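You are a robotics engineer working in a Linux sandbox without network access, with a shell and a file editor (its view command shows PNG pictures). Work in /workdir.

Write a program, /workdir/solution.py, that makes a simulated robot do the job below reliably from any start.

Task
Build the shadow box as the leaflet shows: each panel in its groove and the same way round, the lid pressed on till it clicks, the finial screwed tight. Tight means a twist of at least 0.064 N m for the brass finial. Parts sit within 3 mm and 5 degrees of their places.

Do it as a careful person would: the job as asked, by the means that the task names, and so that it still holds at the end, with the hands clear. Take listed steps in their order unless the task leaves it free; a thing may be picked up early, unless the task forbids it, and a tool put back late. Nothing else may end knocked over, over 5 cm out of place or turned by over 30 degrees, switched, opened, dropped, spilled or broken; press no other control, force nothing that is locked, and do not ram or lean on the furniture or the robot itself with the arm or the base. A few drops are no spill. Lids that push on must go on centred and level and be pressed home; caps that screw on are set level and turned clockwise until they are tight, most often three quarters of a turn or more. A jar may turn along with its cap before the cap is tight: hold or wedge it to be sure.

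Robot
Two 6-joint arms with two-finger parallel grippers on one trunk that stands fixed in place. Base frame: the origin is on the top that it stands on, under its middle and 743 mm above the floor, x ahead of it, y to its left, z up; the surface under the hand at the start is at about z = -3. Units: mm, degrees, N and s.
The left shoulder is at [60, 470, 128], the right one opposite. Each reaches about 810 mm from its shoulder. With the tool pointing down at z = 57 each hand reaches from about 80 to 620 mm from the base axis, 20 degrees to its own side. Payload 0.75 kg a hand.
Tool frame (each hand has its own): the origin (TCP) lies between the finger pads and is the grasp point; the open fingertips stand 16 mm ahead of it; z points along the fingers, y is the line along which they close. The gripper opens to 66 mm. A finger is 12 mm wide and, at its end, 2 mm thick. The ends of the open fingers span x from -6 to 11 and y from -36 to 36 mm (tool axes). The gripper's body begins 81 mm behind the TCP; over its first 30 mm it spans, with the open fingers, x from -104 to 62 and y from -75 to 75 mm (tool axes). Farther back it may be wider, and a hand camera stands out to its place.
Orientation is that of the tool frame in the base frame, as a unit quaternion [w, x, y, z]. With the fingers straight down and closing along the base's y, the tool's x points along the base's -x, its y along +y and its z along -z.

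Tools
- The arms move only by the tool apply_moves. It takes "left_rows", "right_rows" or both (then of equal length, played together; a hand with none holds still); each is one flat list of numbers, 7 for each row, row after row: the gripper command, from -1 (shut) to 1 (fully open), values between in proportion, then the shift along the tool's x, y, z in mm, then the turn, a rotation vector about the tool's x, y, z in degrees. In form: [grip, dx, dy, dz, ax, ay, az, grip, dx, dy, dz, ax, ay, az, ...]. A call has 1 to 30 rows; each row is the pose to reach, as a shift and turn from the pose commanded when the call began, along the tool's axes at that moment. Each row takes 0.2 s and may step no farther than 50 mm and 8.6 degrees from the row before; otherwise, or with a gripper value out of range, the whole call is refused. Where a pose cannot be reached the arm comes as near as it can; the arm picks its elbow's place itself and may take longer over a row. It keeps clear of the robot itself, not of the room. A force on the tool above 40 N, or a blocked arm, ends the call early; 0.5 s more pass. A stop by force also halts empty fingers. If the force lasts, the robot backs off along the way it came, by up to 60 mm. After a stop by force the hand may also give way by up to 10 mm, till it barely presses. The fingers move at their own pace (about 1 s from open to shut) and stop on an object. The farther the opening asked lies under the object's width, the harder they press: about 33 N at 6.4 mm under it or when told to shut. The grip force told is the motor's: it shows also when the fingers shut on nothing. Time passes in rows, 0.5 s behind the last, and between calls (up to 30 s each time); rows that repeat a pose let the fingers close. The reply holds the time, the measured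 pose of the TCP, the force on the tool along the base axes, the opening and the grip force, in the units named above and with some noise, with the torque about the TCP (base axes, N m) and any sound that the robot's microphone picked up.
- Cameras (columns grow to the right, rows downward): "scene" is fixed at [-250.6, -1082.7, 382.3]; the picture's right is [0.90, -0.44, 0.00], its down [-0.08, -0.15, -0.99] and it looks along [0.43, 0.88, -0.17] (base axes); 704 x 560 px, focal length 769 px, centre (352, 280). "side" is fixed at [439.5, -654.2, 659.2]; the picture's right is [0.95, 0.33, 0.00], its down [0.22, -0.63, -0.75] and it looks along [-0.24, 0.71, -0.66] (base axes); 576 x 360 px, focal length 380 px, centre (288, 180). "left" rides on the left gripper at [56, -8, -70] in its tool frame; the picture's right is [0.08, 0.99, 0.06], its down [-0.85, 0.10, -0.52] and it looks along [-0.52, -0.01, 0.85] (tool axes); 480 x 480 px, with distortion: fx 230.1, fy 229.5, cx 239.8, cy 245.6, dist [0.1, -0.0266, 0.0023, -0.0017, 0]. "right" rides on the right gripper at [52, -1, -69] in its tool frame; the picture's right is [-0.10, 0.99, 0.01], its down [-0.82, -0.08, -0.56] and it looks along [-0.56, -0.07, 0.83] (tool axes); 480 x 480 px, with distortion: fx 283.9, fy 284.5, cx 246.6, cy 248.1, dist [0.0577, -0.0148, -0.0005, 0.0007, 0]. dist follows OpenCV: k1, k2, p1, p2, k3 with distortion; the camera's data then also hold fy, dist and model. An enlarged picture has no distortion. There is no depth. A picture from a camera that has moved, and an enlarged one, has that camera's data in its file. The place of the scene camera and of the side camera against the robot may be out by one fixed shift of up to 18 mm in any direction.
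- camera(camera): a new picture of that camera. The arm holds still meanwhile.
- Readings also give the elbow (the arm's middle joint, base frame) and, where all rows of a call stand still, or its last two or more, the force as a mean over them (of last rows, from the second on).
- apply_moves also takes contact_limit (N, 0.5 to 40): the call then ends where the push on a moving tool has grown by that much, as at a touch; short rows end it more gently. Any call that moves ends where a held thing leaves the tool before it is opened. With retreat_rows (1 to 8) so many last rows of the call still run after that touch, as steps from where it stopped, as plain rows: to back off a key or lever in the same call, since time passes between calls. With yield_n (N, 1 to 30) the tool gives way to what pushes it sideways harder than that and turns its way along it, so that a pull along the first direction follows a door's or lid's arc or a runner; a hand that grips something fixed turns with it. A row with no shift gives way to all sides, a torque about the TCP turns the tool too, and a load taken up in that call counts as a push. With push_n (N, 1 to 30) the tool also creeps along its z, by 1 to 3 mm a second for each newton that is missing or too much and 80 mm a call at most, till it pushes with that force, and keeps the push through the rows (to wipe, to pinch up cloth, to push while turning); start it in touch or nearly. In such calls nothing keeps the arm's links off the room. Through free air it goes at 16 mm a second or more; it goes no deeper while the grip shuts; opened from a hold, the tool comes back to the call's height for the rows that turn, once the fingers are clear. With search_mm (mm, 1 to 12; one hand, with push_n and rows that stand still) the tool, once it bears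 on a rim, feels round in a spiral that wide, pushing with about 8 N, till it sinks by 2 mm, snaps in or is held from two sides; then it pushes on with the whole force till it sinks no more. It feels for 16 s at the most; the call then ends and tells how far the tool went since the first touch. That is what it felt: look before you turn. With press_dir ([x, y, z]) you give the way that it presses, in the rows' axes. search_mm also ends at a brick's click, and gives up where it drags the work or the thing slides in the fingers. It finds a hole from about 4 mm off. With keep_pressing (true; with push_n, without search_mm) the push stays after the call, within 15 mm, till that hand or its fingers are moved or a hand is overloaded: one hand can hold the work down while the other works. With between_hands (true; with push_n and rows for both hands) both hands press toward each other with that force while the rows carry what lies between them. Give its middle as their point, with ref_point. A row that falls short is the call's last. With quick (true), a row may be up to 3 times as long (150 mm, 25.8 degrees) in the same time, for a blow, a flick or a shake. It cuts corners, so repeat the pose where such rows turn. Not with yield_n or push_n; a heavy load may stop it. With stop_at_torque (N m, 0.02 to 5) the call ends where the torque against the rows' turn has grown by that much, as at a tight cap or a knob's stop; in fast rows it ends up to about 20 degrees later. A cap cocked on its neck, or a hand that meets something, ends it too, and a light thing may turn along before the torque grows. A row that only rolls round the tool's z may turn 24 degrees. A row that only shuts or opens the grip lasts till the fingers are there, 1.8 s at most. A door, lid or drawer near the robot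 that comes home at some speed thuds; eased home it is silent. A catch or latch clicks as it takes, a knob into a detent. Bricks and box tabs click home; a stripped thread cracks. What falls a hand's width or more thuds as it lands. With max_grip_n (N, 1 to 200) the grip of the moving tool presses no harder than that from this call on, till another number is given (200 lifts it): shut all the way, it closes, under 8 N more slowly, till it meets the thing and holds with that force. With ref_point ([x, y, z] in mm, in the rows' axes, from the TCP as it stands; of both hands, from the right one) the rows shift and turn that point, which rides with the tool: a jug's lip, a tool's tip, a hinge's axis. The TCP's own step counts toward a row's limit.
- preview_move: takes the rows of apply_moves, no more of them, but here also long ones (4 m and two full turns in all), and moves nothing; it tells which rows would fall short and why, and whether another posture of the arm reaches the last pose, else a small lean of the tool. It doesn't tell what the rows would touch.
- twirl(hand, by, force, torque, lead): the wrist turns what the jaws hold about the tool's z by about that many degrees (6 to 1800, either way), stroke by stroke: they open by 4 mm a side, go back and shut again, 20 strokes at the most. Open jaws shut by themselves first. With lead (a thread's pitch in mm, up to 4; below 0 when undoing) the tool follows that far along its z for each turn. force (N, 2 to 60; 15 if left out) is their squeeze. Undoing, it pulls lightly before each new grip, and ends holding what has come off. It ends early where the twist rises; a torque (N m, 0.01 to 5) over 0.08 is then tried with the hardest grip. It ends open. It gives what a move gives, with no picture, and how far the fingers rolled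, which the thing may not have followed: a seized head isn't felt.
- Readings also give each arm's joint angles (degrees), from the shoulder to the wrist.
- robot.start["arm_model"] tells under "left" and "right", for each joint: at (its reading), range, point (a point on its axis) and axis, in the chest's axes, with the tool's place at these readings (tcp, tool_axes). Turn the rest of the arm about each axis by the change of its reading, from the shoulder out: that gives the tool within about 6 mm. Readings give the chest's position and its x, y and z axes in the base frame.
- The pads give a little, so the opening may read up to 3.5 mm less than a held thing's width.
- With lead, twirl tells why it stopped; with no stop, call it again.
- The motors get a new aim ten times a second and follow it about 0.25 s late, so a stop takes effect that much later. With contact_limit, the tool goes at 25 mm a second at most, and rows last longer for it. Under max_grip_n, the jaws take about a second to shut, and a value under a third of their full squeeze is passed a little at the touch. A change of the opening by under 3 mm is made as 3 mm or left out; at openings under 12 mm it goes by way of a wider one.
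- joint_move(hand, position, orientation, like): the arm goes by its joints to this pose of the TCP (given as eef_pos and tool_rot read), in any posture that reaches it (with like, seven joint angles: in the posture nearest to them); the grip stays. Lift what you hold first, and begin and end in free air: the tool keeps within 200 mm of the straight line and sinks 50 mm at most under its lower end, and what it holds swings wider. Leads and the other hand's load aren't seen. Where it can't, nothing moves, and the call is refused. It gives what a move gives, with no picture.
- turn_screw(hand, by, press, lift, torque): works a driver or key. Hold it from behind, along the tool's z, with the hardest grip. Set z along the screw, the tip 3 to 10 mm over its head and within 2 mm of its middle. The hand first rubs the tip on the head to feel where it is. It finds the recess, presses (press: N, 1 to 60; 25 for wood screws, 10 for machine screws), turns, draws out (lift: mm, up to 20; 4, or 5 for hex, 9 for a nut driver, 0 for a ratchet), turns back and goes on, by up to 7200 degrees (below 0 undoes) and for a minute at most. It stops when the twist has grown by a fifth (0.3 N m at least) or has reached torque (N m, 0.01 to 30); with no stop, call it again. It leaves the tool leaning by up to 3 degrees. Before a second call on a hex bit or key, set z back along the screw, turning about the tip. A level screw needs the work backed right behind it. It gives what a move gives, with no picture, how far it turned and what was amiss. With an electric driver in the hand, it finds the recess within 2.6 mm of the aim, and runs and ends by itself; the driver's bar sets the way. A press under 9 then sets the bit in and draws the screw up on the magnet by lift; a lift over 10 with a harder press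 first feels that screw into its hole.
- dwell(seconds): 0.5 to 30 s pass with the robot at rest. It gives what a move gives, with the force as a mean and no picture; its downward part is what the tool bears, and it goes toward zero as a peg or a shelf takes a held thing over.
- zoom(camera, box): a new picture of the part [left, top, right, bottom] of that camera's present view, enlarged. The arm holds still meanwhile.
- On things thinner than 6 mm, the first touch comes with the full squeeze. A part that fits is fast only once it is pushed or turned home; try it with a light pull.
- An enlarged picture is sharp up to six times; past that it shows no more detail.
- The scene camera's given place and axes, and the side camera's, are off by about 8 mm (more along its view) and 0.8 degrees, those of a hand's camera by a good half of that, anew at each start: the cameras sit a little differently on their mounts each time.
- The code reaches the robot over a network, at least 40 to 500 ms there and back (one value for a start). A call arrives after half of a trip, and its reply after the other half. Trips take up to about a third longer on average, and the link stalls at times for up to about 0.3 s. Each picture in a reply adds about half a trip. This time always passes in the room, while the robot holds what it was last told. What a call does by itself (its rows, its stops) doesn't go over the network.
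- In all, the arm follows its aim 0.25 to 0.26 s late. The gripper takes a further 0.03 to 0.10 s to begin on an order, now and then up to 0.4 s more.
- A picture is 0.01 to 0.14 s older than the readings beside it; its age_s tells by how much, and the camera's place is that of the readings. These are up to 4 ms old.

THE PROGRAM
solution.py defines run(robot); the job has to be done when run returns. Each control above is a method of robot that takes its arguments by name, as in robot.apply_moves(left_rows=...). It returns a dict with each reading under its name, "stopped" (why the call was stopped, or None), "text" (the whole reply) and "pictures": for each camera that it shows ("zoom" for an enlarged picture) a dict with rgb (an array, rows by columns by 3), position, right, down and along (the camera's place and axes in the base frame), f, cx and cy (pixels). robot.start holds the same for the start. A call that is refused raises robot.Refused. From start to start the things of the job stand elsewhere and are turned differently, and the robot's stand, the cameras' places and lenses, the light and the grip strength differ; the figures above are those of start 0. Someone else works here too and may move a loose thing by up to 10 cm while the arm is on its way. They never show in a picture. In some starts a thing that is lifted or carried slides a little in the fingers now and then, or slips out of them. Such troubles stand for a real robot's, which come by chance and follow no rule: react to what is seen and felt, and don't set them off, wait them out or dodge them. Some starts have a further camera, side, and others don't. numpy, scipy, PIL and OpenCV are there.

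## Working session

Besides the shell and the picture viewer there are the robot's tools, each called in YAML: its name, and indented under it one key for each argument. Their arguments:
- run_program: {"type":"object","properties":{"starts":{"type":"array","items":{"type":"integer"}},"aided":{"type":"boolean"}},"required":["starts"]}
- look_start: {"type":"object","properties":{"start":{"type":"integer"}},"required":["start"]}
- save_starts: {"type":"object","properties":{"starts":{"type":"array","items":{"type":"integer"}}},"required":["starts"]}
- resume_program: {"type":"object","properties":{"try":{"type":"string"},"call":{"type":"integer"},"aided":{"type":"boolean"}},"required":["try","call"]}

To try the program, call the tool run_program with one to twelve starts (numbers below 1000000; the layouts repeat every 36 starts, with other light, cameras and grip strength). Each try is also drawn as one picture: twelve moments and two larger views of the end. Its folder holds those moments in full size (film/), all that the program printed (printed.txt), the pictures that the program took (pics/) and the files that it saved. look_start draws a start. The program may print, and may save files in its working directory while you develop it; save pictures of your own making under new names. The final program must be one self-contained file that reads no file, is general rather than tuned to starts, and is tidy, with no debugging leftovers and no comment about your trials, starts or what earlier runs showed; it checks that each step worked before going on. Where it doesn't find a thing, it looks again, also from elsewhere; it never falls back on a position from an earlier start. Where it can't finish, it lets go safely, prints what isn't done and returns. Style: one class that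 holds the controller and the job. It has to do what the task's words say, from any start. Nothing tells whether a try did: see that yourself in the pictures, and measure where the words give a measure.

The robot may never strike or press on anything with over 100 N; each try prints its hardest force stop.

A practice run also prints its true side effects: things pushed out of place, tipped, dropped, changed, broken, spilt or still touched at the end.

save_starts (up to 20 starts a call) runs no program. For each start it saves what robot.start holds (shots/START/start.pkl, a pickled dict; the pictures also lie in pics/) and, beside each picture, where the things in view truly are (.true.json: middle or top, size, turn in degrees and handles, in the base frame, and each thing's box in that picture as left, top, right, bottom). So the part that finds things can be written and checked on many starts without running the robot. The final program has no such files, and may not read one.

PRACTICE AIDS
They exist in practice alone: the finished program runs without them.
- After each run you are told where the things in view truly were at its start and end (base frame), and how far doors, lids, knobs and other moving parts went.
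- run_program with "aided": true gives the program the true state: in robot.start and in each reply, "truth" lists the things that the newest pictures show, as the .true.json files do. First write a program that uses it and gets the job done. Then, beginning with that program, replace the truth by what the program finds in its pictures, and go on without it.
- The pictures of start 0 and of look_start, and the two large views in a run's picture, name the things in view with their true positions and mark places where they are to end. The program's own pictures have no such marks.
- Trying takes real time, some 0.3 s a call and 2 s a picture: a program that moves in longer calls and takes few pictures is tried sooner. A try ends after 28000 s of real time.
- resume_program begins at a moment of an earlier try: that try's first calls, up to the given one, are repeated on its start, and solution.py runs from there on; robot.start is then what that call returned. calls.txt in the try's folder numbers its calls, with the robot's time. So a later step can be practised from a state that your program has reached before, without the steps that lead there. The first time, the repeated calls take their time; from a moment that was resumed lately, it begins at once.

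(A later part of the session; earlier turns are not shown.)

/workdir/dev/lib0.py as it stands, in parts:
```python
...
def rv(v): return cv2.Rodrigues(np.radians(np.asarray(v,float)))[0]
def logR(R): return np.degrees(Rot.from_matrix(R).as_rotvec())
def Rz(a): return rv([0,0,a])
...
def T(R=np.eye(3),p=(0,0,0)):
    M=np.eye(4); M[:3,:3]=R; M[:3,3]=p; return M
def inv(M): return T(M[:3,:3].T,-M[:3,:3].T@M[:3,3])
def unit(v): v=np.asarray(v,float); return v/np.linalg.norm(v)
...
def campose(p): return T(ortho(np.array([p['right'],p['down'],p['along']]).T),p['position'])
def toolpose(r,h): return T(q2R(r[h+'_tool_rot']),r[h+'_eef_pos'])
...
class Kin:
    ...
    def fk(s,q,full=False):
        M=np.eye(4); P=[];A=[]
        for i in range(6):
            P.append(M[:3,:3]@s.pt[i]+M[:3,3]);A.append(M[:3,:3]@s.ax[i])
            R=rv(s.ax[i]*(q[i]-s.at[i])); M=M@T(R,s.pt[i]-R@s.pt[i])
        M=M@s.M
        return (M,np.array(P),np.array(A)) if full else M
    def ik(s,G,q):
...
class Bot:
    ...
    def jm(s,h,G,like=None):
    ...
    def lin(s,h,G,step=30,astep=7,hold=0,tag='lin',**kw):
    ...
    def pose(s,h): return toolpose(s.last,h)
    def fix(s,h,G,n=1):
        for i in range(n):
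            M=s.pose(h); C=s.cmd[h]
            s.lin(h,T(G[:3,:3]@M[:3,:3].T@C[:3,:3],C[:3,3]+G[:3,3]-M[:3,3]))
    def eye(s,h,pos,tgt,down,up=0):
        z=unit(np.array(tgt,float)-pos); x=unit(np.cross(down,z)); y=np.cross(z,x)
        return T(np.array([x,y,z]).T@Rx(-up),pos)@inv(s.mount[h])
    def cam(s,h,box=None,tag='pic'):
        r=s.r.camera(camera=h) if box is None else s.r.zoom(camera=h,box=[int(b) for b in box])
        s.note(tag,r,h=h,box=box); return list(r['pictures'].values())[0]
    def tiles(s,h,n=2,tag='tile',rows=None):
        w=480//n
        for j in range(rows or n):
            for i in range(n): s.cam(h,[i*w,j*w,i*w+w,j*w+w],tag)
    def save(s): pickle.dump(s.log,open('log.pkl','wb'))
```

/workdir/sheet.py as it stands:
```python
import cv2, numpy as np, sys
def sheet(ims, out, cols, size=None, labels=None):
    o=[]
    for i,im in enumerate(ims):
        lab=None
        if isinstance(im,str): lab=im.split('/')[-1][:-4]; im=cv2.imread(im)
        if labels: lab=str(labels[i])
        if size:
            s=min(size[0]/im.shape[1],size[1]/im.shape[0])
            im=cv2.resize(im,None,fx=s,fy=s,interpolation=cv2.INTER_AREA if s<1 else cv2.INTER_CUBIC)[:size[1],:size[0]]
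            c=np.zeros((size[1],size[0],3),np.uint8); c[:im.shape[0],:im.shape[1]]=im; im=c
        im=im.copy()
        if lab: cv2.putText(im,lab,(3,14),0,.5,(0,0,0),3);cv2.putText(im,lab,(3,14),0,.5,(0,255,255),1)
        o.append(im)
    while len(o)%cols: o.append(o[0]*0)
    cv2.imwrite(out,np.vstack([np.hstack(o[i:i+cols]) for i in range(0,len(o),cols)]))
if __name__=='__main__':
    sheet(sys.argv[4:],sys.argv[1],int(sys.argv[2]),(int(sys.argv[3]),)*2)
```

```bash
cd /workdir; cat > /tmp/a.py <<'E'
import sys; sys.path.insert(0,'dev')
from lib0 import *
L=pickle.load(open('runs/004_start0/log.pkl','rb'))
K={h:Kin(L[0]['r'],h) for h in('left','right')}
for i,e in enumerate(L[1:150]):
    h=e['h']; r=e['r']; q=np.array(r[h+'_joint angles'])[J]
    qm,_=K[h].ik(toolpose(r,h),q); qc,er=K[h].ik(e['cmd'][h],q)
    if (e['tag']=='jm' and (h=='left')) or (h=='right' and (i<12 or i>28)):
        print(i,e['tag'],h[0],q,'fk',np.abs(K[h].fk(q)[:3,3]-r[h+'_eef_pos']).max().round(1),'c-m',qc-q,np.array(r[h+'_wrist_force']),(r['stopped'] or '')[:10], r[h+'_elbow'] if h=='left' else '')
E
python3 /tmp/a.py | sed 's/  */ /g'
```

```text
0 jm l [ 26. -26.3 105.9 -0.2 101.4 25.8] fk 0.3 c-m [-0.64 -0.94 0.27 0.23 -0.29 -0.49] [ 1.7 -1.6 1. ] [-12.0, 505.1, 422.9]
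1 jm r [ 34.7 -18.6 104. 0.3 92.9 91.9] fk 0.2 c-m [-0.33 -0.81 -0.19 0.18 -0. 0.48] [1.5 2.1 1.4] 
2 dwell r [ 34.7 -18.6 104. 0.3 92.9 91.9] fk 0.3 c-m [-0.33 -0.81 -0.19 0.18 -0. 0.48] [1.7 0.9 2.3] 
3 jm r [ 55. -40.5 131. -0.6 72.9 18.1] fk 0.3 c-m [ 0.35 -0.66 0.07 -0.01 -0.47 -0.61] [1.4 1.4 1.1] 
4 dwell r [ 55. -40.7 131.1 -0.5 72.9 17.7] fk 0.4 c-m [ 0.35 -0.46 -0.03 -0.11 -0.47 -0.21] [0.9 1.7 1.4] 
5 jm r [ 72.7 9.1 87.4 -15.7 99.4 67. ] fk 0.5 c-m [ 0.25 -0.31 -1.01 -0.29 0.09 0.33] [-0.2 -2.7 -1.1] 
6 dwell r [ 72.7 9.2 87.2 -15.8 99.6 67. ] fk 0.3 c-m [ 0.25 -0.41 -0.81 -0.19 -0.11 0.33] [-0.2 -2.2 -1.6] 
7 jm r [ 21.5 -39.2 113.1 14.9 89.8 9.9] fk 0.6 c-m [-0.19 -0.55 0.11 0.35 -0.37 -0.33] [0.7 1.1 2. ] 
8 dwell r [ 21.5 -39.2 113.2 14.9 89.8 9.9] fk 0.5 c-m [-0.19 -0.55 0.01 0.35 -0.37 -0.33] [1.2 1.8 2.3] 
9 jm r [ 58.3 -14.3 102.1 -0.6 100.7 71.4] fk 0.3 c-m [ 0.28 -0.05 -1. -0.13 0.13 0.38] [-1.2 -2.8 -2. ] 
10 dwell r [ 58.3 -14.3 102.1 -0.8 100.7 71.5] fk 0.4 c-m [ 0.28 -0.05 -1. 0.07 0.13 0.28] [-0.6 -2. -1.5] 
11 jm r [ 62.6 -14.2 105.7 -6.2 80. 11.9] fk 0.2 c-m [ 0.32 -0.29 -0.19 -0.17 -0.17 -0.48] [0.2 1.1 1.7] 
29 jm r [ 66.8 28.5 52.4 0.4 100.5 66.7] fk 0.5 c-m [ 0.34 -0.5 -0.9 -0.36 0.01 0.41] [-1.8 -4.1 -2.3] 
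30 dwell r [ 66.8 28.6 52.4 0.4 100.5 66.8] fk 0.4 c-m [ 0.34 -0.6 -0.9 -0.36 0.01 0.31] [-1.6 -5. -1.8] 
31 dwell r [ 66.8 28.6 52.4 0.4 100.5 66.8] fk 0.4 c-m [ 0.34 -0.6 -0.9 -0.36 0.01 0.31] [-1.4 -3.9 -3. ] 
32 dwell r [ 66.8 28.6 52.4 0.4 100.5 66.8] fk 0.4 c-m [ 0.34 -0.6 -0.9 -0.36 0.01 0.31] [-1.1 -3.9 -2. ] 
33 dwell r [ 66.8 28.6 52.4 0.4 100.5 66.8] fk 0.4 c-m [ 0.34 -0.6 -0.9 -0.36 0.01 0.31] [-2.8 -4.5 -2.1] 
34 sweep r [ 67. 28.7 52.4 0.4 100.6 67. ] fk 0.5 c-m [ 0.33 -0.58 -0.71 0.01 0.16 0.48] [-0.8 -2.9 -1. ] 
35 sweep r [ 67.1 28.9 52.4 0.7 101. 67.6] fk 0.7 c-m [ 0.42 -0.65 -0.53 0.09 0.01 0.26] [-1. -4.7 -1.7] 
36 sweep r [ 67.4 28.9 52.4 1.2 101.4 67.8] fk 0.4 c-m [ 0.3 -0.53 -0.34 -0.04 -0.14 0.43] [-1. -2.7 -0.7] 
37 sweep r [ 67.5 29.2 52.4 1.6 101.7 68. ] fk 0.4 c-m [ 0.39 -0.7 -0.15 -0.06 -0.19 0.61] [-0.6 -1.3 0.6] 
38 sweep r [ 67.9 29.3 52.4 1.8 102. 68.8] fk 0.1 c-m [ 0.18 -0.68 0.04 0.11 -0.24 0.18] [ 0.2 -2.5 -0.4] 
39 sweep r [ 67.9 29.4 52.5 2.3 102.1 68.8] fk 0.6 c-m [ 0.37 -0.65 0.12 -0.01 -0.09 0.56] [1.3 0.3 1.3] 
40 sweep r [ 68.3 29.5 52.6 2.5 102.4 69.6] fk 0.7 c-m [ 0.15 -0.63 0.21 0.16 -0.14 0.13] [-0.1 0.1 0.6] 
41 sweep r [ 68.4 29.7 52.9 2.8 102.7 69.7] fk 0.6 c-m [ 0.24 -0.7 0.1 0.24 -0.19 0.41] [0. 0.3 1.9] 
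42 sweep r [ 68.4 29.7 53.1 2.6 102.2 69.7] fk 0.6 c-m [ 0.05 -0.83 -0.29 0.06 0.06 0.03] [-1.2 1.2 0.6] 
43 sweep r [ 68.4 29.7 53.1 2.6 102.2 69.7] fk 0.6 c-m [-0.13 -0.95 -0.48 -0.31 -0.19 -0.34] [-2.5 -2.6 -1.3] 
44 sweep r [ 68.3 29.7 53. 2. 102. 69.1] fk 0.3 c-m [-0.22 -1.08 -0.56 -0.09 -0.24 -0.12] [ 0. -0.8 -0.3] 
45 sweep r [ 68. 29.7 52.9 1.8 101.6 68.8] fk 0.3 c-m [-0.11 -1.2 -0.65 -0.26 -0.09 -0.19] [ 0.1 1.9 -0.4] 
46 sweep r [ 67.9 29.7 52.3 1.3 101.9 68.7] fk 0.5 c-m [-0.2 -1.33 -0.24 -0.14 -0.64 -0.47] [-2.1 -3.5 -1.6] 
47 sweep r [ 67.8 29.7 52.2 0.7 101.5 68. ] fk 0.2 c-m [-0.28 -1.45 -0.32 0.09 -0.49 -0.14] [-0.9 -1.7 -1.3] 
48 sweep r [ 67.5 29.7 51.7 0.6 101.5 67.7] fk 0.2 c-m [-0.17 -1.58 -0.01 -0.19 -0.74 -0.22] [-1.6 -3.2 -1.5] 
49 sweep r [ 67.4 29.7 51.7 0. 100.7 67.5] fk 0.6 c-m [-0.26 -1.7 -0.2 0.04 -0.19 -0.39] [0.7 2.1 1. ] 
50 sweep r [ 67. 29.7 51.7 -0.1 100.6 66.7] fk 0.8 c-m [-0.05 -1.83 -0.39 -0.24 -0.34 0.03] [-0.6 0.3 -0.5] 
51 sweep r [ 67. 29.7 51.7 -0.6 100.4 66.6] fk 0.8 c-m [-0.23 -1.95 -0.58 -0.11 -0.39 -0.24] [ 0.4 -0.1 -1.8] 
52 sweep r [66.7 29.2 51.7 -1.1 99.5 66.4] fk 0.7 c-m [-0.12 -1.58 -0.76 0.01 0.26 -0.42] [3.2 5.8 2. ] 
53 sweep r [66.6 29.2 51.7 -1.1 99.4 65.8] fk 0.3 c-m [-0.21 -1.7 -0.95 -0.36 0.11 -0.19] [0.2 2.2 0.5] 
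54 sweep r [66.4 29.2 51.7 -1.6 99.4 65.6] fk 0.4 c-m [-0.2 -1.83 -1.14 -0.24 -0.14 -0.37] [-0.3 1.5 -1.3] 
55 sweep r [66.3 29. 51.5 -2.1 99.1 65.3] fk 0.2 c-m [-0.28 -1.75 -1.13 -0.11 -0.09 -0.44] [-0.1 0.1 -1.6] 
56 sweep r [66.1 29. 50.5 -2.5 99.1 64.7] fk 0.7 c-m [-0.27 -1.88 -0.31 -0.09 -0.34 -0.22] [ 0.7 2.2 -0.4] 
57 sweep r [66. 29. 50.5 -2.9 98.7 64.6] fk 0.2 c-m [-0.36 -2. -0.5 -0.06 -0.19 -0.49] [ 0.6 1.8 -0.9] 
58 sweep r [66. 29. 50.5 -2.6 98.8 64.6] fk 0.4 c-m [-0.17 -1.88 -0.31 0.01 -0.04 -0.12] [ 0.6 2. -0.7] 
59 sweep r [66. 29. 50.6 -2.1 98.9 64.6] fk 0.2 c-m [ 0.02 -1.75 -0.23 -0.11 0.11 0.26] [2.2 5.6 3.4] 
60 sweep r [66. 29. 50.8 -1.8 99.2 65. ] fk 0.4 c-m [ 0.2 -1.63 -0.24 -0.04 0.06 0.23] [ 0.2 1.1 -0.3] 
61 sweep r [66. 29. 50.8 -1.4 99.4 65.1] fk 0.2 c-m [ 0.39 -1.5 -0.05 -0.06 0.11 0.51] [3. 3.3 1.5] 
62 sweep r [66.2 29. 51.1 -1.1 99.6 65.3] fk 0.6 c-m [ 0.38 -1.38 -0.16 0.01 0.16 0.68] [1.7 3.3 1.2] 
63 sweep r [ 66.4 29. 51.2 -0.7 100. 66. ] fk 0.1 c-m [ 0.37 -1.25 -0.07 -0.01 0.01 0.36] [0.2 1.7 1.3] 
64 sweep r [ 66.6 29. 51.3 -0.3 100.1 66.3] fk 0.4 c-m [ 0.35 -1.13 0.01 -0.04 0.16 0.43] [1.5 1.8 0.4] 
65 sweep r [ 66.7 29. 51.4 0.1 100.6 66.5] fk 0.9 c-m [ 0.44 -1. 0.1 -0.06 -0.09 0.61] [-0.1 -0.8 0. ] 
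66 sweep r [ 67.1 29. 51.6 0.2 100.7 67.2] fk 0.6 c-m [ 0.23 -0.88 0.09 0.21 0.06 0.28] [1.1 0.3 0.5] 
67 sweep r [ 67.2 29. 52.3 0.8 100.7 67.4] fk 0.4 c-m [ 0.32 -0.75 -0.43 -0.01 0.31 0.46] [-0.2 -0.7 -0.6] 
68 sweep r [ 67.6 29. 52.4 1. 101.3 67.8] fk 0.2 c-m [ 0.1 -0.63 -0.34 0.16 -0.04 0.43] [-0.8 -3.4 -1.3] 
69 sweep r [ 67.7 29.2 52.4 1.3 101.7 68.1] fk 0.4 c-m [ 0.19 -0.7 -0.15 0.24 -0.19 0.51] [-0.9 -3.2 -1.2] 
70 sweep r [ 67.8 29.4 52.4 1.7 101.9 68.7] fk 0.2 c-m [ 0.28 -0.78 0.04 0.21 -0.14 0.28] [ 0.5 -0.5 0.8] 
71 sweep r [ 67.9 29.4 52.6 2.1 101.8 68.9] fk 0.9 c-m [ 0.37 -0.65 0.02 0.19 0.21 0.46] [0.6 1.1 0.9] 
72 sweep r [ 68.1 29.5 52.7 2.5 102.2 69.1] fk 0.5 c-m [ 0.35 -0.63 0.11 0.16 0.06 0.63] [-0.2 0.4 0.6] 
73 sweep r [ 68.3 29.6 53.2 3.1 102.5 69.8] fk 0.1 c-m [ 0.34 -0.6 -0.2 -0.06 0.01 0.31] [-0.5 -1.6 0.1] 
74 jm r [ 25.5 -26.5 106.1 0.2 101.3 25.5] fk 0.5 c-m [-0.11 -0.74 0.07 -0.18 -0.19 -0.15] [0.9 0.3 1.7] 
75 jm l [ 39.4 -22.1 113. -7.2 84.2 8.6] fk 0.6 c-m [ 0.51 -0.07 0.05 -0.31 -0.2 -0.4 ] [-0.4 -0.1 1.3] [15.0, 507.0, 428.1]
77 jm l [ 38.8 -6.5 106. 20.6 82.4 -19.3] fk 0.5 c-m [-0.38 -0.01 -1.18 0.34 0.11 -0.39] [-2.2 0.6 -0.4] [79.9, 454.0, 432.9]
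79 jm l [ 60. 32.2 33.8 6.1 108.6 63.7] fk 0.5 c-m [ 0.37 -0.39 -1.24 -0. 0.16 0.45] [-2.8 5.7 -3.7] [165.2, 287.9, 350.0]
81 jm l [ 60.6 26.4 57.8 6.3 112.9 118.3] fk 0.3 c-m [ 0.44 -1.85 0.13 -0.02 0.18 0.29] [ 3.1 -5.3 0.9] [151.9, 307.0, 369.8]
83 jm l [ 51.2 -22.2 109.2 -7.3 86.1 61.2] fk 0.2 c-m [-0.38 -1.75 -0.05 -0.31 -0.15 -0.15] [ 2.1 -3.6 1.6] [22.9, 515.1, 428.0]
85 jm l [ 54.1 16.4 64.8 1.9 106.3 69.7] fk 0.5 c-m [ 0.34 -0.21 -1.36 0.27 0.48 0.37] [-1.7 3.2 -2.7] [143.1, 355.0, 399.0]
87 jm l [50.2 18.5 64.5 36.3 82.4 38.7] fk 0.5 c-m [-0.39 -0.54 -0.14 0.61 -0.4 -0.29] [-1. -0.2 0.9] [157.1, 353.0, 394.1]
89 jm l [ 79.2 -21.6 117.1 -23.8 77.1 67.8] fk 0.4 c-m [ 2.16 -3.44 2.35 -4.2 -0.23 1.68] [ 0.4 0.8 -1. ] stopped (l [50.2, 524.2, 429.2]
91 jm l [ 71.4 -9.3 100.2 -3.4 76.1 114.7] fk 0.2 c-m [-0.34 -0.17 -1.14 0.28 -0.25 0.45] [-1. 1.6 -2. ] [63.1, 459.9, 434.0]
93 jm l [ 16.6 -32.4 116. 36. 93.1 -3.2] fk 0.4 c-m [-0.55 -0.6 0.13 0.75 0.08 -0.43] [ 1.2 -0.4 1.1] [-46.0, 501.9, 413.1]
95 jm l [ 24.7 -32.5 116.1 25.7 93.2 6. ] fk 0.3 c-m [ 43.69 -1.01 -3.12 -46.85 -0.19 37.72] [0.7 0.3 0.2] stopped (l [-41.0, 517.1, 412.8]
97 jm l [ 57.4 24.9 60.1 5.2 105.9 87.9] fk 0.4 c-m [ 0.27 -0.43 -1.04 -0.18 0.16 0.49] [-1.6 3.7 -2.5] [156.9, 317.8, 375.0]
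99 jm l [ 56.6 -6.9 95. -11. 82.2 44.7] fk 0.3 c-m [-0.27 -1.26 0.03 -0.32 -0.26 -0.47] [ 1.5 -3.2 1.2] [73.0, 451.1, 433.1]
101 jm l [ 53.5 13.7 81.4 -8.5 105.8 3.3] fk 0.3 c-m [-0.34 -0.43 -0.85 0.07 0.22 -0.44] [-3.3 3. -1.3] [137.1, 365.9, 405.0]
103 jm l [ 67. 28.4 52.6 -0.3 100.6 66.9] fk 0.5 c-m [ 0.13 -0.42 -1.06 0.35 -0.1 0.19] [-1.7 4.3 -2.1] [136.0, 290.0, 363.9]
148 jm l [ 25.7 -26.4 106. 0.2 101.3 25.5] fk 0.5 c-m [-0.34 -0.84 0.17 -0.17 -0.19 -0.19] [ 0.9 -1.5 1.6] [-12.2, 504.9, 423.1]
```

```bash
cd /workdir
cat dev/lib0.py - > solution.py <<'E'
def run(robot):
    b=Bot(robot)
    try: go(b)
    finally: b.save()
def go(b):
    c=b.truth['grooved case']; C=T(Rz(c['yaw']),[*c['centre'][:2],c['foot_top_z'][0]])
    def at(p): return (C@np.r_[p,1])[:3]
    for nm,pos,tgt,dn in[('c1',[0,-20,260],[0,0,100],[0,1,0]),('c2',[0,-130,200],[0,0,70],[0,1,0]),('c3',[40,0,220],[-66,0,100],[-1,0,0]),('c4',[-66,0,220],[-66,0,100],[-1,0,0]),('c5',[170,0,180],[66,0,100],[-1,0,0]),('c6',[120,-100,200],[0,0,70],[-1,1,0])]:
        G=b.eye('right',at(pos),at(tgt),C[:3,:3]@dn,up=14)
        if b.jm('right',T(G[:3,:3],G[:3,3]+[0,0,60])) is None: continue
        b.fix('right',G,2); b.r.dwell(seconds=2); b.cam('right',[0,0,480,480],nm); b.cam('right',[180,120,300,240],nm); b.tiles('right',3,nm,2)
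        b.lin('right',T(p=[0,0,60])@b.cmd['right'])
E
```

```text
(no output)
```

run_program:
  starts: [0]
  aided: true

```text
start 0: the program ran to its end; ended at 46 s after 66 calls; force stops 0; side effects: none; picture: runs/005_start0/film.png
truly, at the start (base frame, mm): grooved case middle [210.0, -29.0, 51.0], turned -51.0 degrees; sky panel middle [403.0, -266.0, 48.0], turned 97.0 degrees; hills panel middle [280.0, 269.0, 48.0], turned -94.0 degrees; village panel middle [375.0, 262.0, 48.0], turned 86.0 degrees; forest panel middle [365.0, -270.0, 48.0], turned 97.0 degrees; stag panel middle [327.0, -275.0, 48.0], turned -83.0 degrees; clear pane middle [328.0, 266.0, 48.0], turned 86.0 degrees; gabled lid middle [275.0, -294.0, 37.0], turned 97.0 degrees; brass finial middle [155.0, 252.0, 6.0], turned 120.0 degrees; slotted board middle [304.0, 267.0, 4.0], turned -94.0 degrees; shadow box leaflet middle [540.0, 2.0, 129.0], turned -91.0 degrees; panel board middle [322.0, -275.0, 4.0], turned -83.0 degrees
truly, at the end (base frame, mm): grooved case middle [210.0, -29.0, 51.0], turned -51.0 degrees; sky panel middle [403.0, -266.0, 48.0], turned 97.0 degrees; hills panel middle [280.0, 269.0, 48.0], turned -94.0 degrees; village panel middle [375.0, 262.0, 48.0], turned 86.0 degrees; forest panel middle [365.0, -270.0, 48.0], turned 97.0 degrees; stag panel middle [327.0, -275.0, 48.0], turned -83.0 degrees; clear pane middle [328.0, 266.0, 48.0], turned 86.0 degrees; gabled lid middle [275.0, -294.0, 37.0], turned 97.0 degrees; brass finial middle [155.0, 252.0, 6.0], turned 120.0 degrees; slotted board middle [304.0, 267.0, 4.0], turned -94.0 degrees; panel board middle [322.0, -275.0, 4.0], turned -83.0 degrees; shadow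 box leaflet middle [540.0, 2.0, 129.0], turned -91.0 degrees
refused it found no way there; nothing moved
```

```bash
cd /workdir; cat > /tmp/a.py <<'E'
import sys; sys.path[:0]=['dev','.']
from lib0 import *; from sheet import sheet
L=pickle.load(open('runs/005_start0/log.pkl','rb'))
E=[e for e in L if e.get('box') in([0,0,480,480],[180,120,300,240])]
sheet([e['r']['pictures']['zoom']['rgb'][:,:,::-1] for e in E],'v/a.jpg',4,(440,440),[e['tag'] for e in E])
E
python3 /tmp/a.py
```

```text
(no output)
```

View /workdir/v/a.jpg

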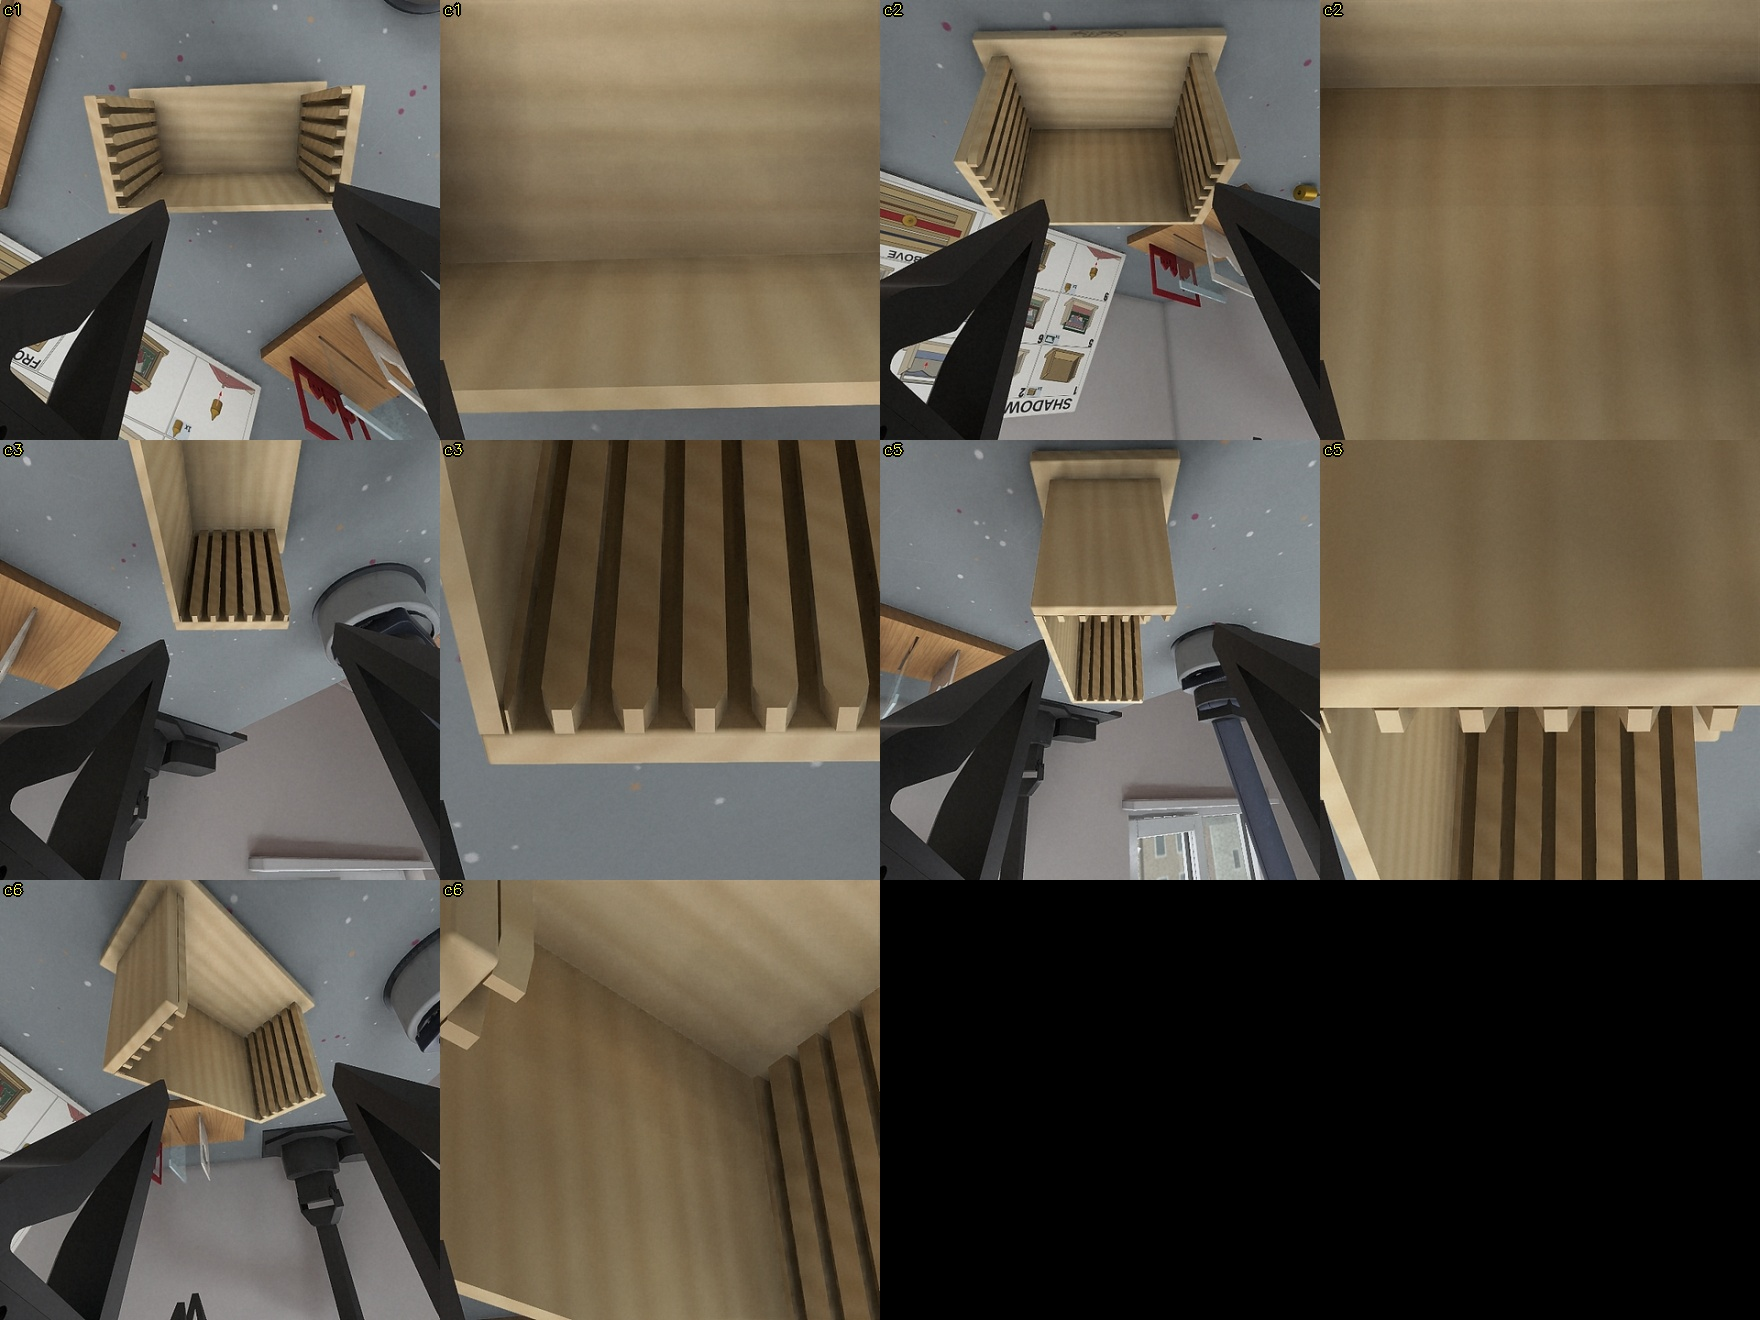

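```bash
cd /workdir; cat > dev/fit0.py <<'E'
from lib0 import *
from types import SimpleNamespace as NS
from scipy.spatial import ConvexHull
from scipy import ndimage as ndi
def box(x,y,z): return np.array([[a,b,c] for a in x for b in y for c in z],float)
def prism(poly,axis,span):
    return np.array([np.insert(np.array(p,float),axis,v) for v in span for p in poly])
def hull_planes(V):
    eq=ConvexHull(V).equations
    return eq[np.unique(np.round(eq,4)+0.,axis=0,return_index=True)[1]]
def make_shape(solids,step=3.):
    planes=[hull_planes(V) for V in solids]; A=[];B=[];Tt=[];base=0
    for V,pl in zip(solids,planes):
        on=np.abs(V@pl[:,:3].T+pl[:,3])<1e-3
        for a in range(len(V)):
            for b in range(a):
                if (on[a]&on[b]).sum()>=2:
                    n=max(1,int(round(np.linalg.norm(V[a]-V[b])/step)))
                    for t in (np.arange(n)+.5)/n: A.append(base+a);B.append(base+b);Tt.append(t)
        base+=len(V)
    V=np.vstack(solids);A=np.array(A);B=np.array(B);Tt=np.array(Tt)[:,None]
    P=V[A]*(1-Tt)+V[B]*Tt; D=V[B]-V[A]; D/=np.linalg.norm(D,axis=1)[:,None]
    U=np.cross(D,[.31,.57,.76]);U/=np.linalg.norm(U,axis=1)[:,None];W=np.cross(D,U)
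    ang=np.arange(48)*np.pi/24
    ring=P[:,None]+.05*(np.cos(ang)[:,None]*U[:,None]+np.sin(ang)[:,None]*W[:,None])
    ins=np.zeros(ring.shape[:2],bool)
    for pl in planes: ins|=(ring@pl[:,:3].T+pl[:,3]<1e-6).all(-1)
    fr=ins.mean(1); k=(np.abs(fr-.5)>.07)&(fr<.95)
    return NS(P=P[k],D=D[k],planes=planes,A=A[k],B=B[k],t=Tt[k],V=V,convex=fr[k]<.5)
def hidden(planes,eye,X):
    d=X-eye; L=np.linalg.norm(d,axis=1); out=np.zeros(len(X),bool)
    for pl in planes:
        num=-(pl[:,:3]@eye+pl[:,3]+.02); den=d@pl[:,:3].T
        den[np.abs(den)<1e-9]=1e-9
        t=num/den
        t0=np.where(den<0,t,0).max(1); t1=np.where(den>0,t,1).min(1)
        out|=(t0<t1)&(t0<1-.1/L)
    return out
def feat(rgb):
    x=np.log(cv2.GaussianBlur(rgb.astype(np.float32),(0,0),.8)+25)
    return np.dstack([x.mean(2),1.5*(x[...,0]-x[...,2]),1.5*(x[...,0]+x[...,2])/2-1.5*x[...,1]]).astype(np.float32)
def make_view(p,pose=None):
    rgb=p['rgb']; g=cv2.GaussianBlur(rgb,(0,0),2).astype(int)
    dark=((g.max(2)<62)&(g.max(2)-g.min(2)<14)).astype(np.uint8)
    dark=cv2.dilate(cv2.morphologyEx(dark,cv2.MORPH_OPEN,np.ones((7,7))),np.ones((13,13)))
    return NS(rgb=rgb,F=feat(rgb),f=p['f'],c=np.array([p['cx'],p['cy']]),cam=pose or NS(pose=campose(p)),mask=dark>0)
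def xf(M,P): return P@M[:3,:3].T+M[:3,3]
def project(v,X):
    Y=xf(inv(v.cam.pose),X); return Y[...,:2]/np.maximum(Y[...,2:],1)*v.f+v.c,Y
def visible(v,body,others=()):
    X=xf(body.pose,body.shape.P*body.s); u,Y=project(v,X); h,w=v.rgb.shape[:2]
    k=np.flatnonzero((Y[:,2]>20)&(u>3).all(1)&(u[:,0]<w-4)&(u[:,1]<h-4))
    k=k[~v.mask[u[k,1].astype(int),u[k,0].astype(int)]]
    for o in (body,*others):
        I=inv(o.pose); k=k[~hidden(o.shape.planes,xf(I,v.cam.pose[:3,3])/o.s,xf(I,X[k])/o.s)]
    return k
def linearise(v,body,k):
    X=xf(body.pose,body.shape.P[k]*body.s); u,Y=project(v,X)
    t=project(v,X+.1*body.shape.D[k]@body.pose[:3,:3].T)[0]-u; ln=np.linalg.norm(t,axis=1)+1e-9; t/=ln[:,None]
    n=np.c_[-t[:,1],t[:,0]]
    g=np.c_[n,-(n*Y[:,:2]).sum(1)/Y[:,2]]*(v.f/Y[:,2:])@v.cam.pose[:3,:3].T
    return X,u,n,g,ln*10*Y[:,2]/v.f
def profiles(v,u,n,R):
    o=np.arange(-R-1,R+2); t=np.c_[n[:,1],-n[:,0]]; acc=0
    for a in(-2,0,2):
        q=(u[:,None]+a*t[:,None]+o[None,:,None]*n[:,None]).astype(np.float32)
        acc=acc+cv2.remap(v.F,q[...,0],q[...,1],cv2.INTER_LINEAR,borderMode=cv2.BORDER_REPLICATE)
    return np.linalg.norm(acc[:,2:]-acc[:,:-2],axis=2)/6
def peaks(S,R,sig,thr=.012):
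    a,b,c=S[:,:-2],S[:,1:-1],S[:,2:]
    off=np.arange(-R+1,R)+np.clip(.5*(a-c)/np.minimum(a-2*b+c,-1e-9),-.5,.5)
    sc=np.where((b>=a)&(b>c)&(b>thr),b/(b+.04),0)
    j=(sc*np.exp(-.5*(off/sig)**2)).argmax(1); i=np.arange(len(S))
    return off[i,j],sc[i,j]
def nudge(M,d): return T(rv(np.degrees(d[3:]))@M[:3,:3],M[:3,3]+d[:3])
def fit1(v,body,sigs=(8,6,4,3,2,1.5,1,1),others=(),prior=(20,20,20,.1,.1,.1)):
    for sig in sigs:
        k=visible(v,body,others)
        if len(k)<10: return 0
        X,u,n,g,fo=linearise(v,body,k); R=int(2.5*sig)+2
        off,sc=peaks(profiles(v,u,n,R),R,sig)
        Jm=np.c_[g,np.cross(X-body.pose[:3,3],g)]; d=np.zeros(6)
        for it in range(4):
            w=sc*np.minimum(fo,1)/(1+((off-Jm@d)/(.5*sig))**2)**2/(.5*sig)**2
            d=np.linalg.solve(Jm.T@(Jm*w[:,None])+np.diag(1/np.array(prior)**2),Jm.T@(w*off))
        body.pose=nudge(body.pose,d)
    return float(np.mean(sc*(np.abs(off)<1)))
def shifts(v,body,R,K=4,others=()):
    k=visible(v,body,others); X,u,n,g,fo=linearise(v,body,k)
    o=np.arange(-R,R+1,2); gx=cv2.Sobel(v.F,-1,1,0)/8; gy=cv2.Sobel(v.F,-1,0,1)/8
    bins=np.round(np.arctan2(n[:,1],n[:,0])/np.pi*8).astype(int)%8; vote=np.zeros((len(o),len(o)))
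    for b in range(8):
        c,s=np.cos(b*np.pi/8),np.sin(b*np.pi/8)
        m=np.maximum(np.linalg.norm(gx*c+gy*s,axis=2)-np.linalg.norm(gy*c-gx*s,axis=2),0); m=m/(m+.04)
        m=np.pad(cv2.GaussianBlur(cv2.dilate(m,np.ones((5,5))),(0,0),2),R)
        for (x,y),w in zip(u[bins==b].astype(int),fo[bins==b]): vote+=w*m[y:y+2*R+1:2,x:x+2*R+1:2]
    pk=np.argwhere(vote==ndi.maximum_filter(vote,5)); pk=pk[np.argsort(-vote[tuple(pk.T)])][:K]
    out=[]; um=u.mean(0); C=v.cam.pose
    for y,x in pk:
        a=unit(np.r_[(um-v.c)/v.f,1]); b=unit(np.r_[(um+[o[x],o[y]]-v.c)/v.f,1])
        out.append(C@T(rv(np.degrees(np.cross(a,b))))@inv(C)@body.pose)
    return out
def search(v,body,R=50,K=4,others=(),**kw):
    best=(-1,body.pose)
    for M in shifts(v,body,R,K,others):
        body.pose=M; s=fit1(v,body,others=others,**kw)
        if s>best[0]: best=(s,body.pose)
    body.pose=best[1]; return best[0]
def draw(v,bodies,z=1,col=(255,0,255)):
    im=cv2.resize(v.rgb[:,:,::-1],None,fx=z,fy=z,interpolation=cv2.INTER_CUBIC).copy()
    for b in bodies:
        k=visible(v,b,[o for o in bodies if o is not b]); u=project(v,xf(b.pose,b.shape.P[k]*b.s))[0]
        for p in (u+.5)*z-.5: cv2.circle(im,tuple((p*8).astype(int).tolist()),7,col,-1,cv2.LINE_AA,3)
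    return im
def fit_dims(fn,par,free,obs,sigs,step=2.):
    "obs: list of (views, body): the views share one body pose"
    for sig in sigs:
        sh=make_shape(fn(NS(**par)),step); dP=[]
        for f in free:
            dV=np.vstack(fn(NS(**{**par,f:par[f]+.01})))-sh.V; dP.append((dV[sh.A]*(1-sh.t)+dV[sh.B]*sh.t)*100)
        N=len(free)+6*len(obs); Js=[];O=[];W=[]
        for i,(vs,b) in enumerate(obs):
            b.shape=sh
            for v in vs:
                k=visible(v,b,getattr(b,'others',()))
                if len(k)<3: continue
                X,u,n,g,fo=linearise(v,b,k);R=int(2.5*sig)+2; off,sc=peaks(profiles(v,u,n,R),R,sig)
                Jm=np.zeros((len(k),N)); Jm[:,:len(free)]=np.array([(g*(d[k]*b.s@b.pose[:3,:3].T)).sum(1) for d in dP]).T
                Jm[:,len(free)+6*i:len(free)+6*i+6]=np.c_[g,np.cross(X-b.pose[:3,3],g)]
                Js.append(Jm);O.append(off);W.append(sc*np.minimum(fo,1))
        Jm=np.vstack(Js);O=np.hstack(O);W=np.hstack(W);d=np.zeros(N)
        for it in range(4):
            w=W/(1+((O-Jm@d)/(.6*sig))**2)**2
            d=np.linalg.solve(Jm.T@(Jm*w[:,None])+.05*np.eye(N),Jm.T@(w*O))
        for f,x in zip(free,d): par[f]+=x
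        for i,(vs,b) in enumerate(obs): b.pose=nudge(b.pose,d[len(free)+6*i:][:6])
    print({k:round(float(x),2) for k,x in par.items()},'inl',np.mean((np.abs(O)<1)&(W>0)).round(3))
    return par
E
cat > /tmp/a.py <<'E'
import sys; sys.path[:0]=['dev','.']
from fit0 import *; from sheet import sheet
L=pickle.load(open('runs/005_start0/log.pkl','rb'))
def case(p):
    S=[box((-p.bx,p.bx),(-p.by,p.by),(0,p.bz)),box((-p.xi,p.xi),(p.yi,p.yb),(p.bz,p.H))]
    for s in(-1,1):
        S.append(box((s*p.xi,s*p.xo),(p.yf,p.yb),(p.bz,p.H)))
        for i in range(7):
            y=p.g0-(i-.5)*p.pitch; a=(p.pitch-p.gw)/2; t=(p.pitch-p.mouth)/2
            hi=[(y+a,p.bz),(y+a,p.Hr-p.ch),(y+t,p.Hr)]; lo=[(y-t,p.Hr),(y-a,p.Hr-p.ch),(y-a,p.bz)]
            if i==0: hi=[(p.r0,p.bz),(p.r0,p.Hr)]
            if i==6: lo=[(p.r6,p.Hr),(p.r6,p.bz)]
            S.append(prism(hi+lo,0,(s*p.xr,s*p.xi)))
    return S
par=dict(bx=84,by=44,bz=10,xi=67.5,xo=73,yi=30,yb=34,yf=-33,H=109,Hr=109,g0=25,pitch=10,gw=3.8,mouth=7,ch=6,xr=63,r0=29.5,r6=-32)
sh=make_shape(case(NS(**par)))
obs=[];ims=[]
for tag in ['c1','c2','c3','c5','c6']:
    E=[e for e in L if e['tag']==tag]; vs=[make_view(e['r']['pictures']['zoom']) for e in E]
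    b=NS(shape=sh,s=1,pose=T(Rz(-51),[210,-29,-3]))
    t=time.time(); s=search(vs[0],b); print(tag,s,time.time()-t,b.pose[:3,3],logR(b.pose[:3,:3]@Rz(51)))
    obs.append((vs,b))
fit_dims(case,par,[k for k in par if k!='bx'],[(vs[:1],b) for vs,b in obs],(3,2,2,1.5,1,1))
fit_dims(case,par,[k for k in par if k!='bx'],[(vs[1:],b) for vs,b in obs],(4,3,2,2,1.5,1.5,1,1))
for vs,b in obs: print(b.pose[:3,3],logR(b.pose[:3,:3]@Rz(51)))
sheet([draw(obs[i][0][j],[obs[i][1]],2) for i,j in[(0,0),(1,0),(2,1),(3,1),(4,2),(0,5)]],'v/a.jpg',3,(560,560))
E
python3 /tmp/a.py
```

```text
c1 0.41544100642204285 0.34587645530700684 [203.04 -27.48  -2.34] [0.12 2.39 0.7 ]
c2 0.41508030891418457 0.2031230926513672 [211.77 -34.22 -11.1 ] [-1.45 -1.57 -1.01]
c3 0.5177521109580994 0.3049626350402832 [197.42 -33.38  -2.36] [2.89 3.13 1.64]
c5 0.6601759195327759 0.26881837844848633 [207.12 -24.76   0.41] [1.52 0.35 0.84]
c6 0.4690180718898773 0.20714902877807617 [207.77 -25.46  -2.71] [ 0.82  0.55 -0.18]
{'bx': 84.0, 'by': 43.11, 'bz': 11.15, 'xi': 66.67, 'xo': 73.07, 'yi': 28.66, 'yb': 31.75, 'yf': -33.32, 'H': 109.78, 'Hr': 109.76, 'g0': 25.01, 'pitch': 10.24, 'gw': 3.21, 'mouth': 6.88, 'ch': 5.44, 'xr': 62.23, 'r0': 27.34, 'r6': -33.47} inl 0.685
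{'bx': 84.0, 'by': 42.8, 'bz': 9.99, 'xi': 66.53, 'xo': 72.87, 'yi': 29.13, 'yb': 32.54, 'yf': -33.28, 'H': 105.32, 'Hr': 105.34, 'g0': 25.53, 'pitch': 10.26, 'gw': 3.58, 'mouth': 7.36, 'ch': 4.82, 'xr': 61.82, 'r0': 28.01, 'r6': -33.26} inl 0.605
[203.05 -28.35  -2.16] [0.83 3.46 1.41]
[209.23 -34.32  -6.78] [-0.92  0.22  0.71]
[196.23 -32.7   -1.43] [0.72 1.36 1.6 ]
[206.8 -24.6   4.1] [1.39 0.57 0.92]
[207.85 -26.3   -0.48] [0.34 0.94 0.71]
```

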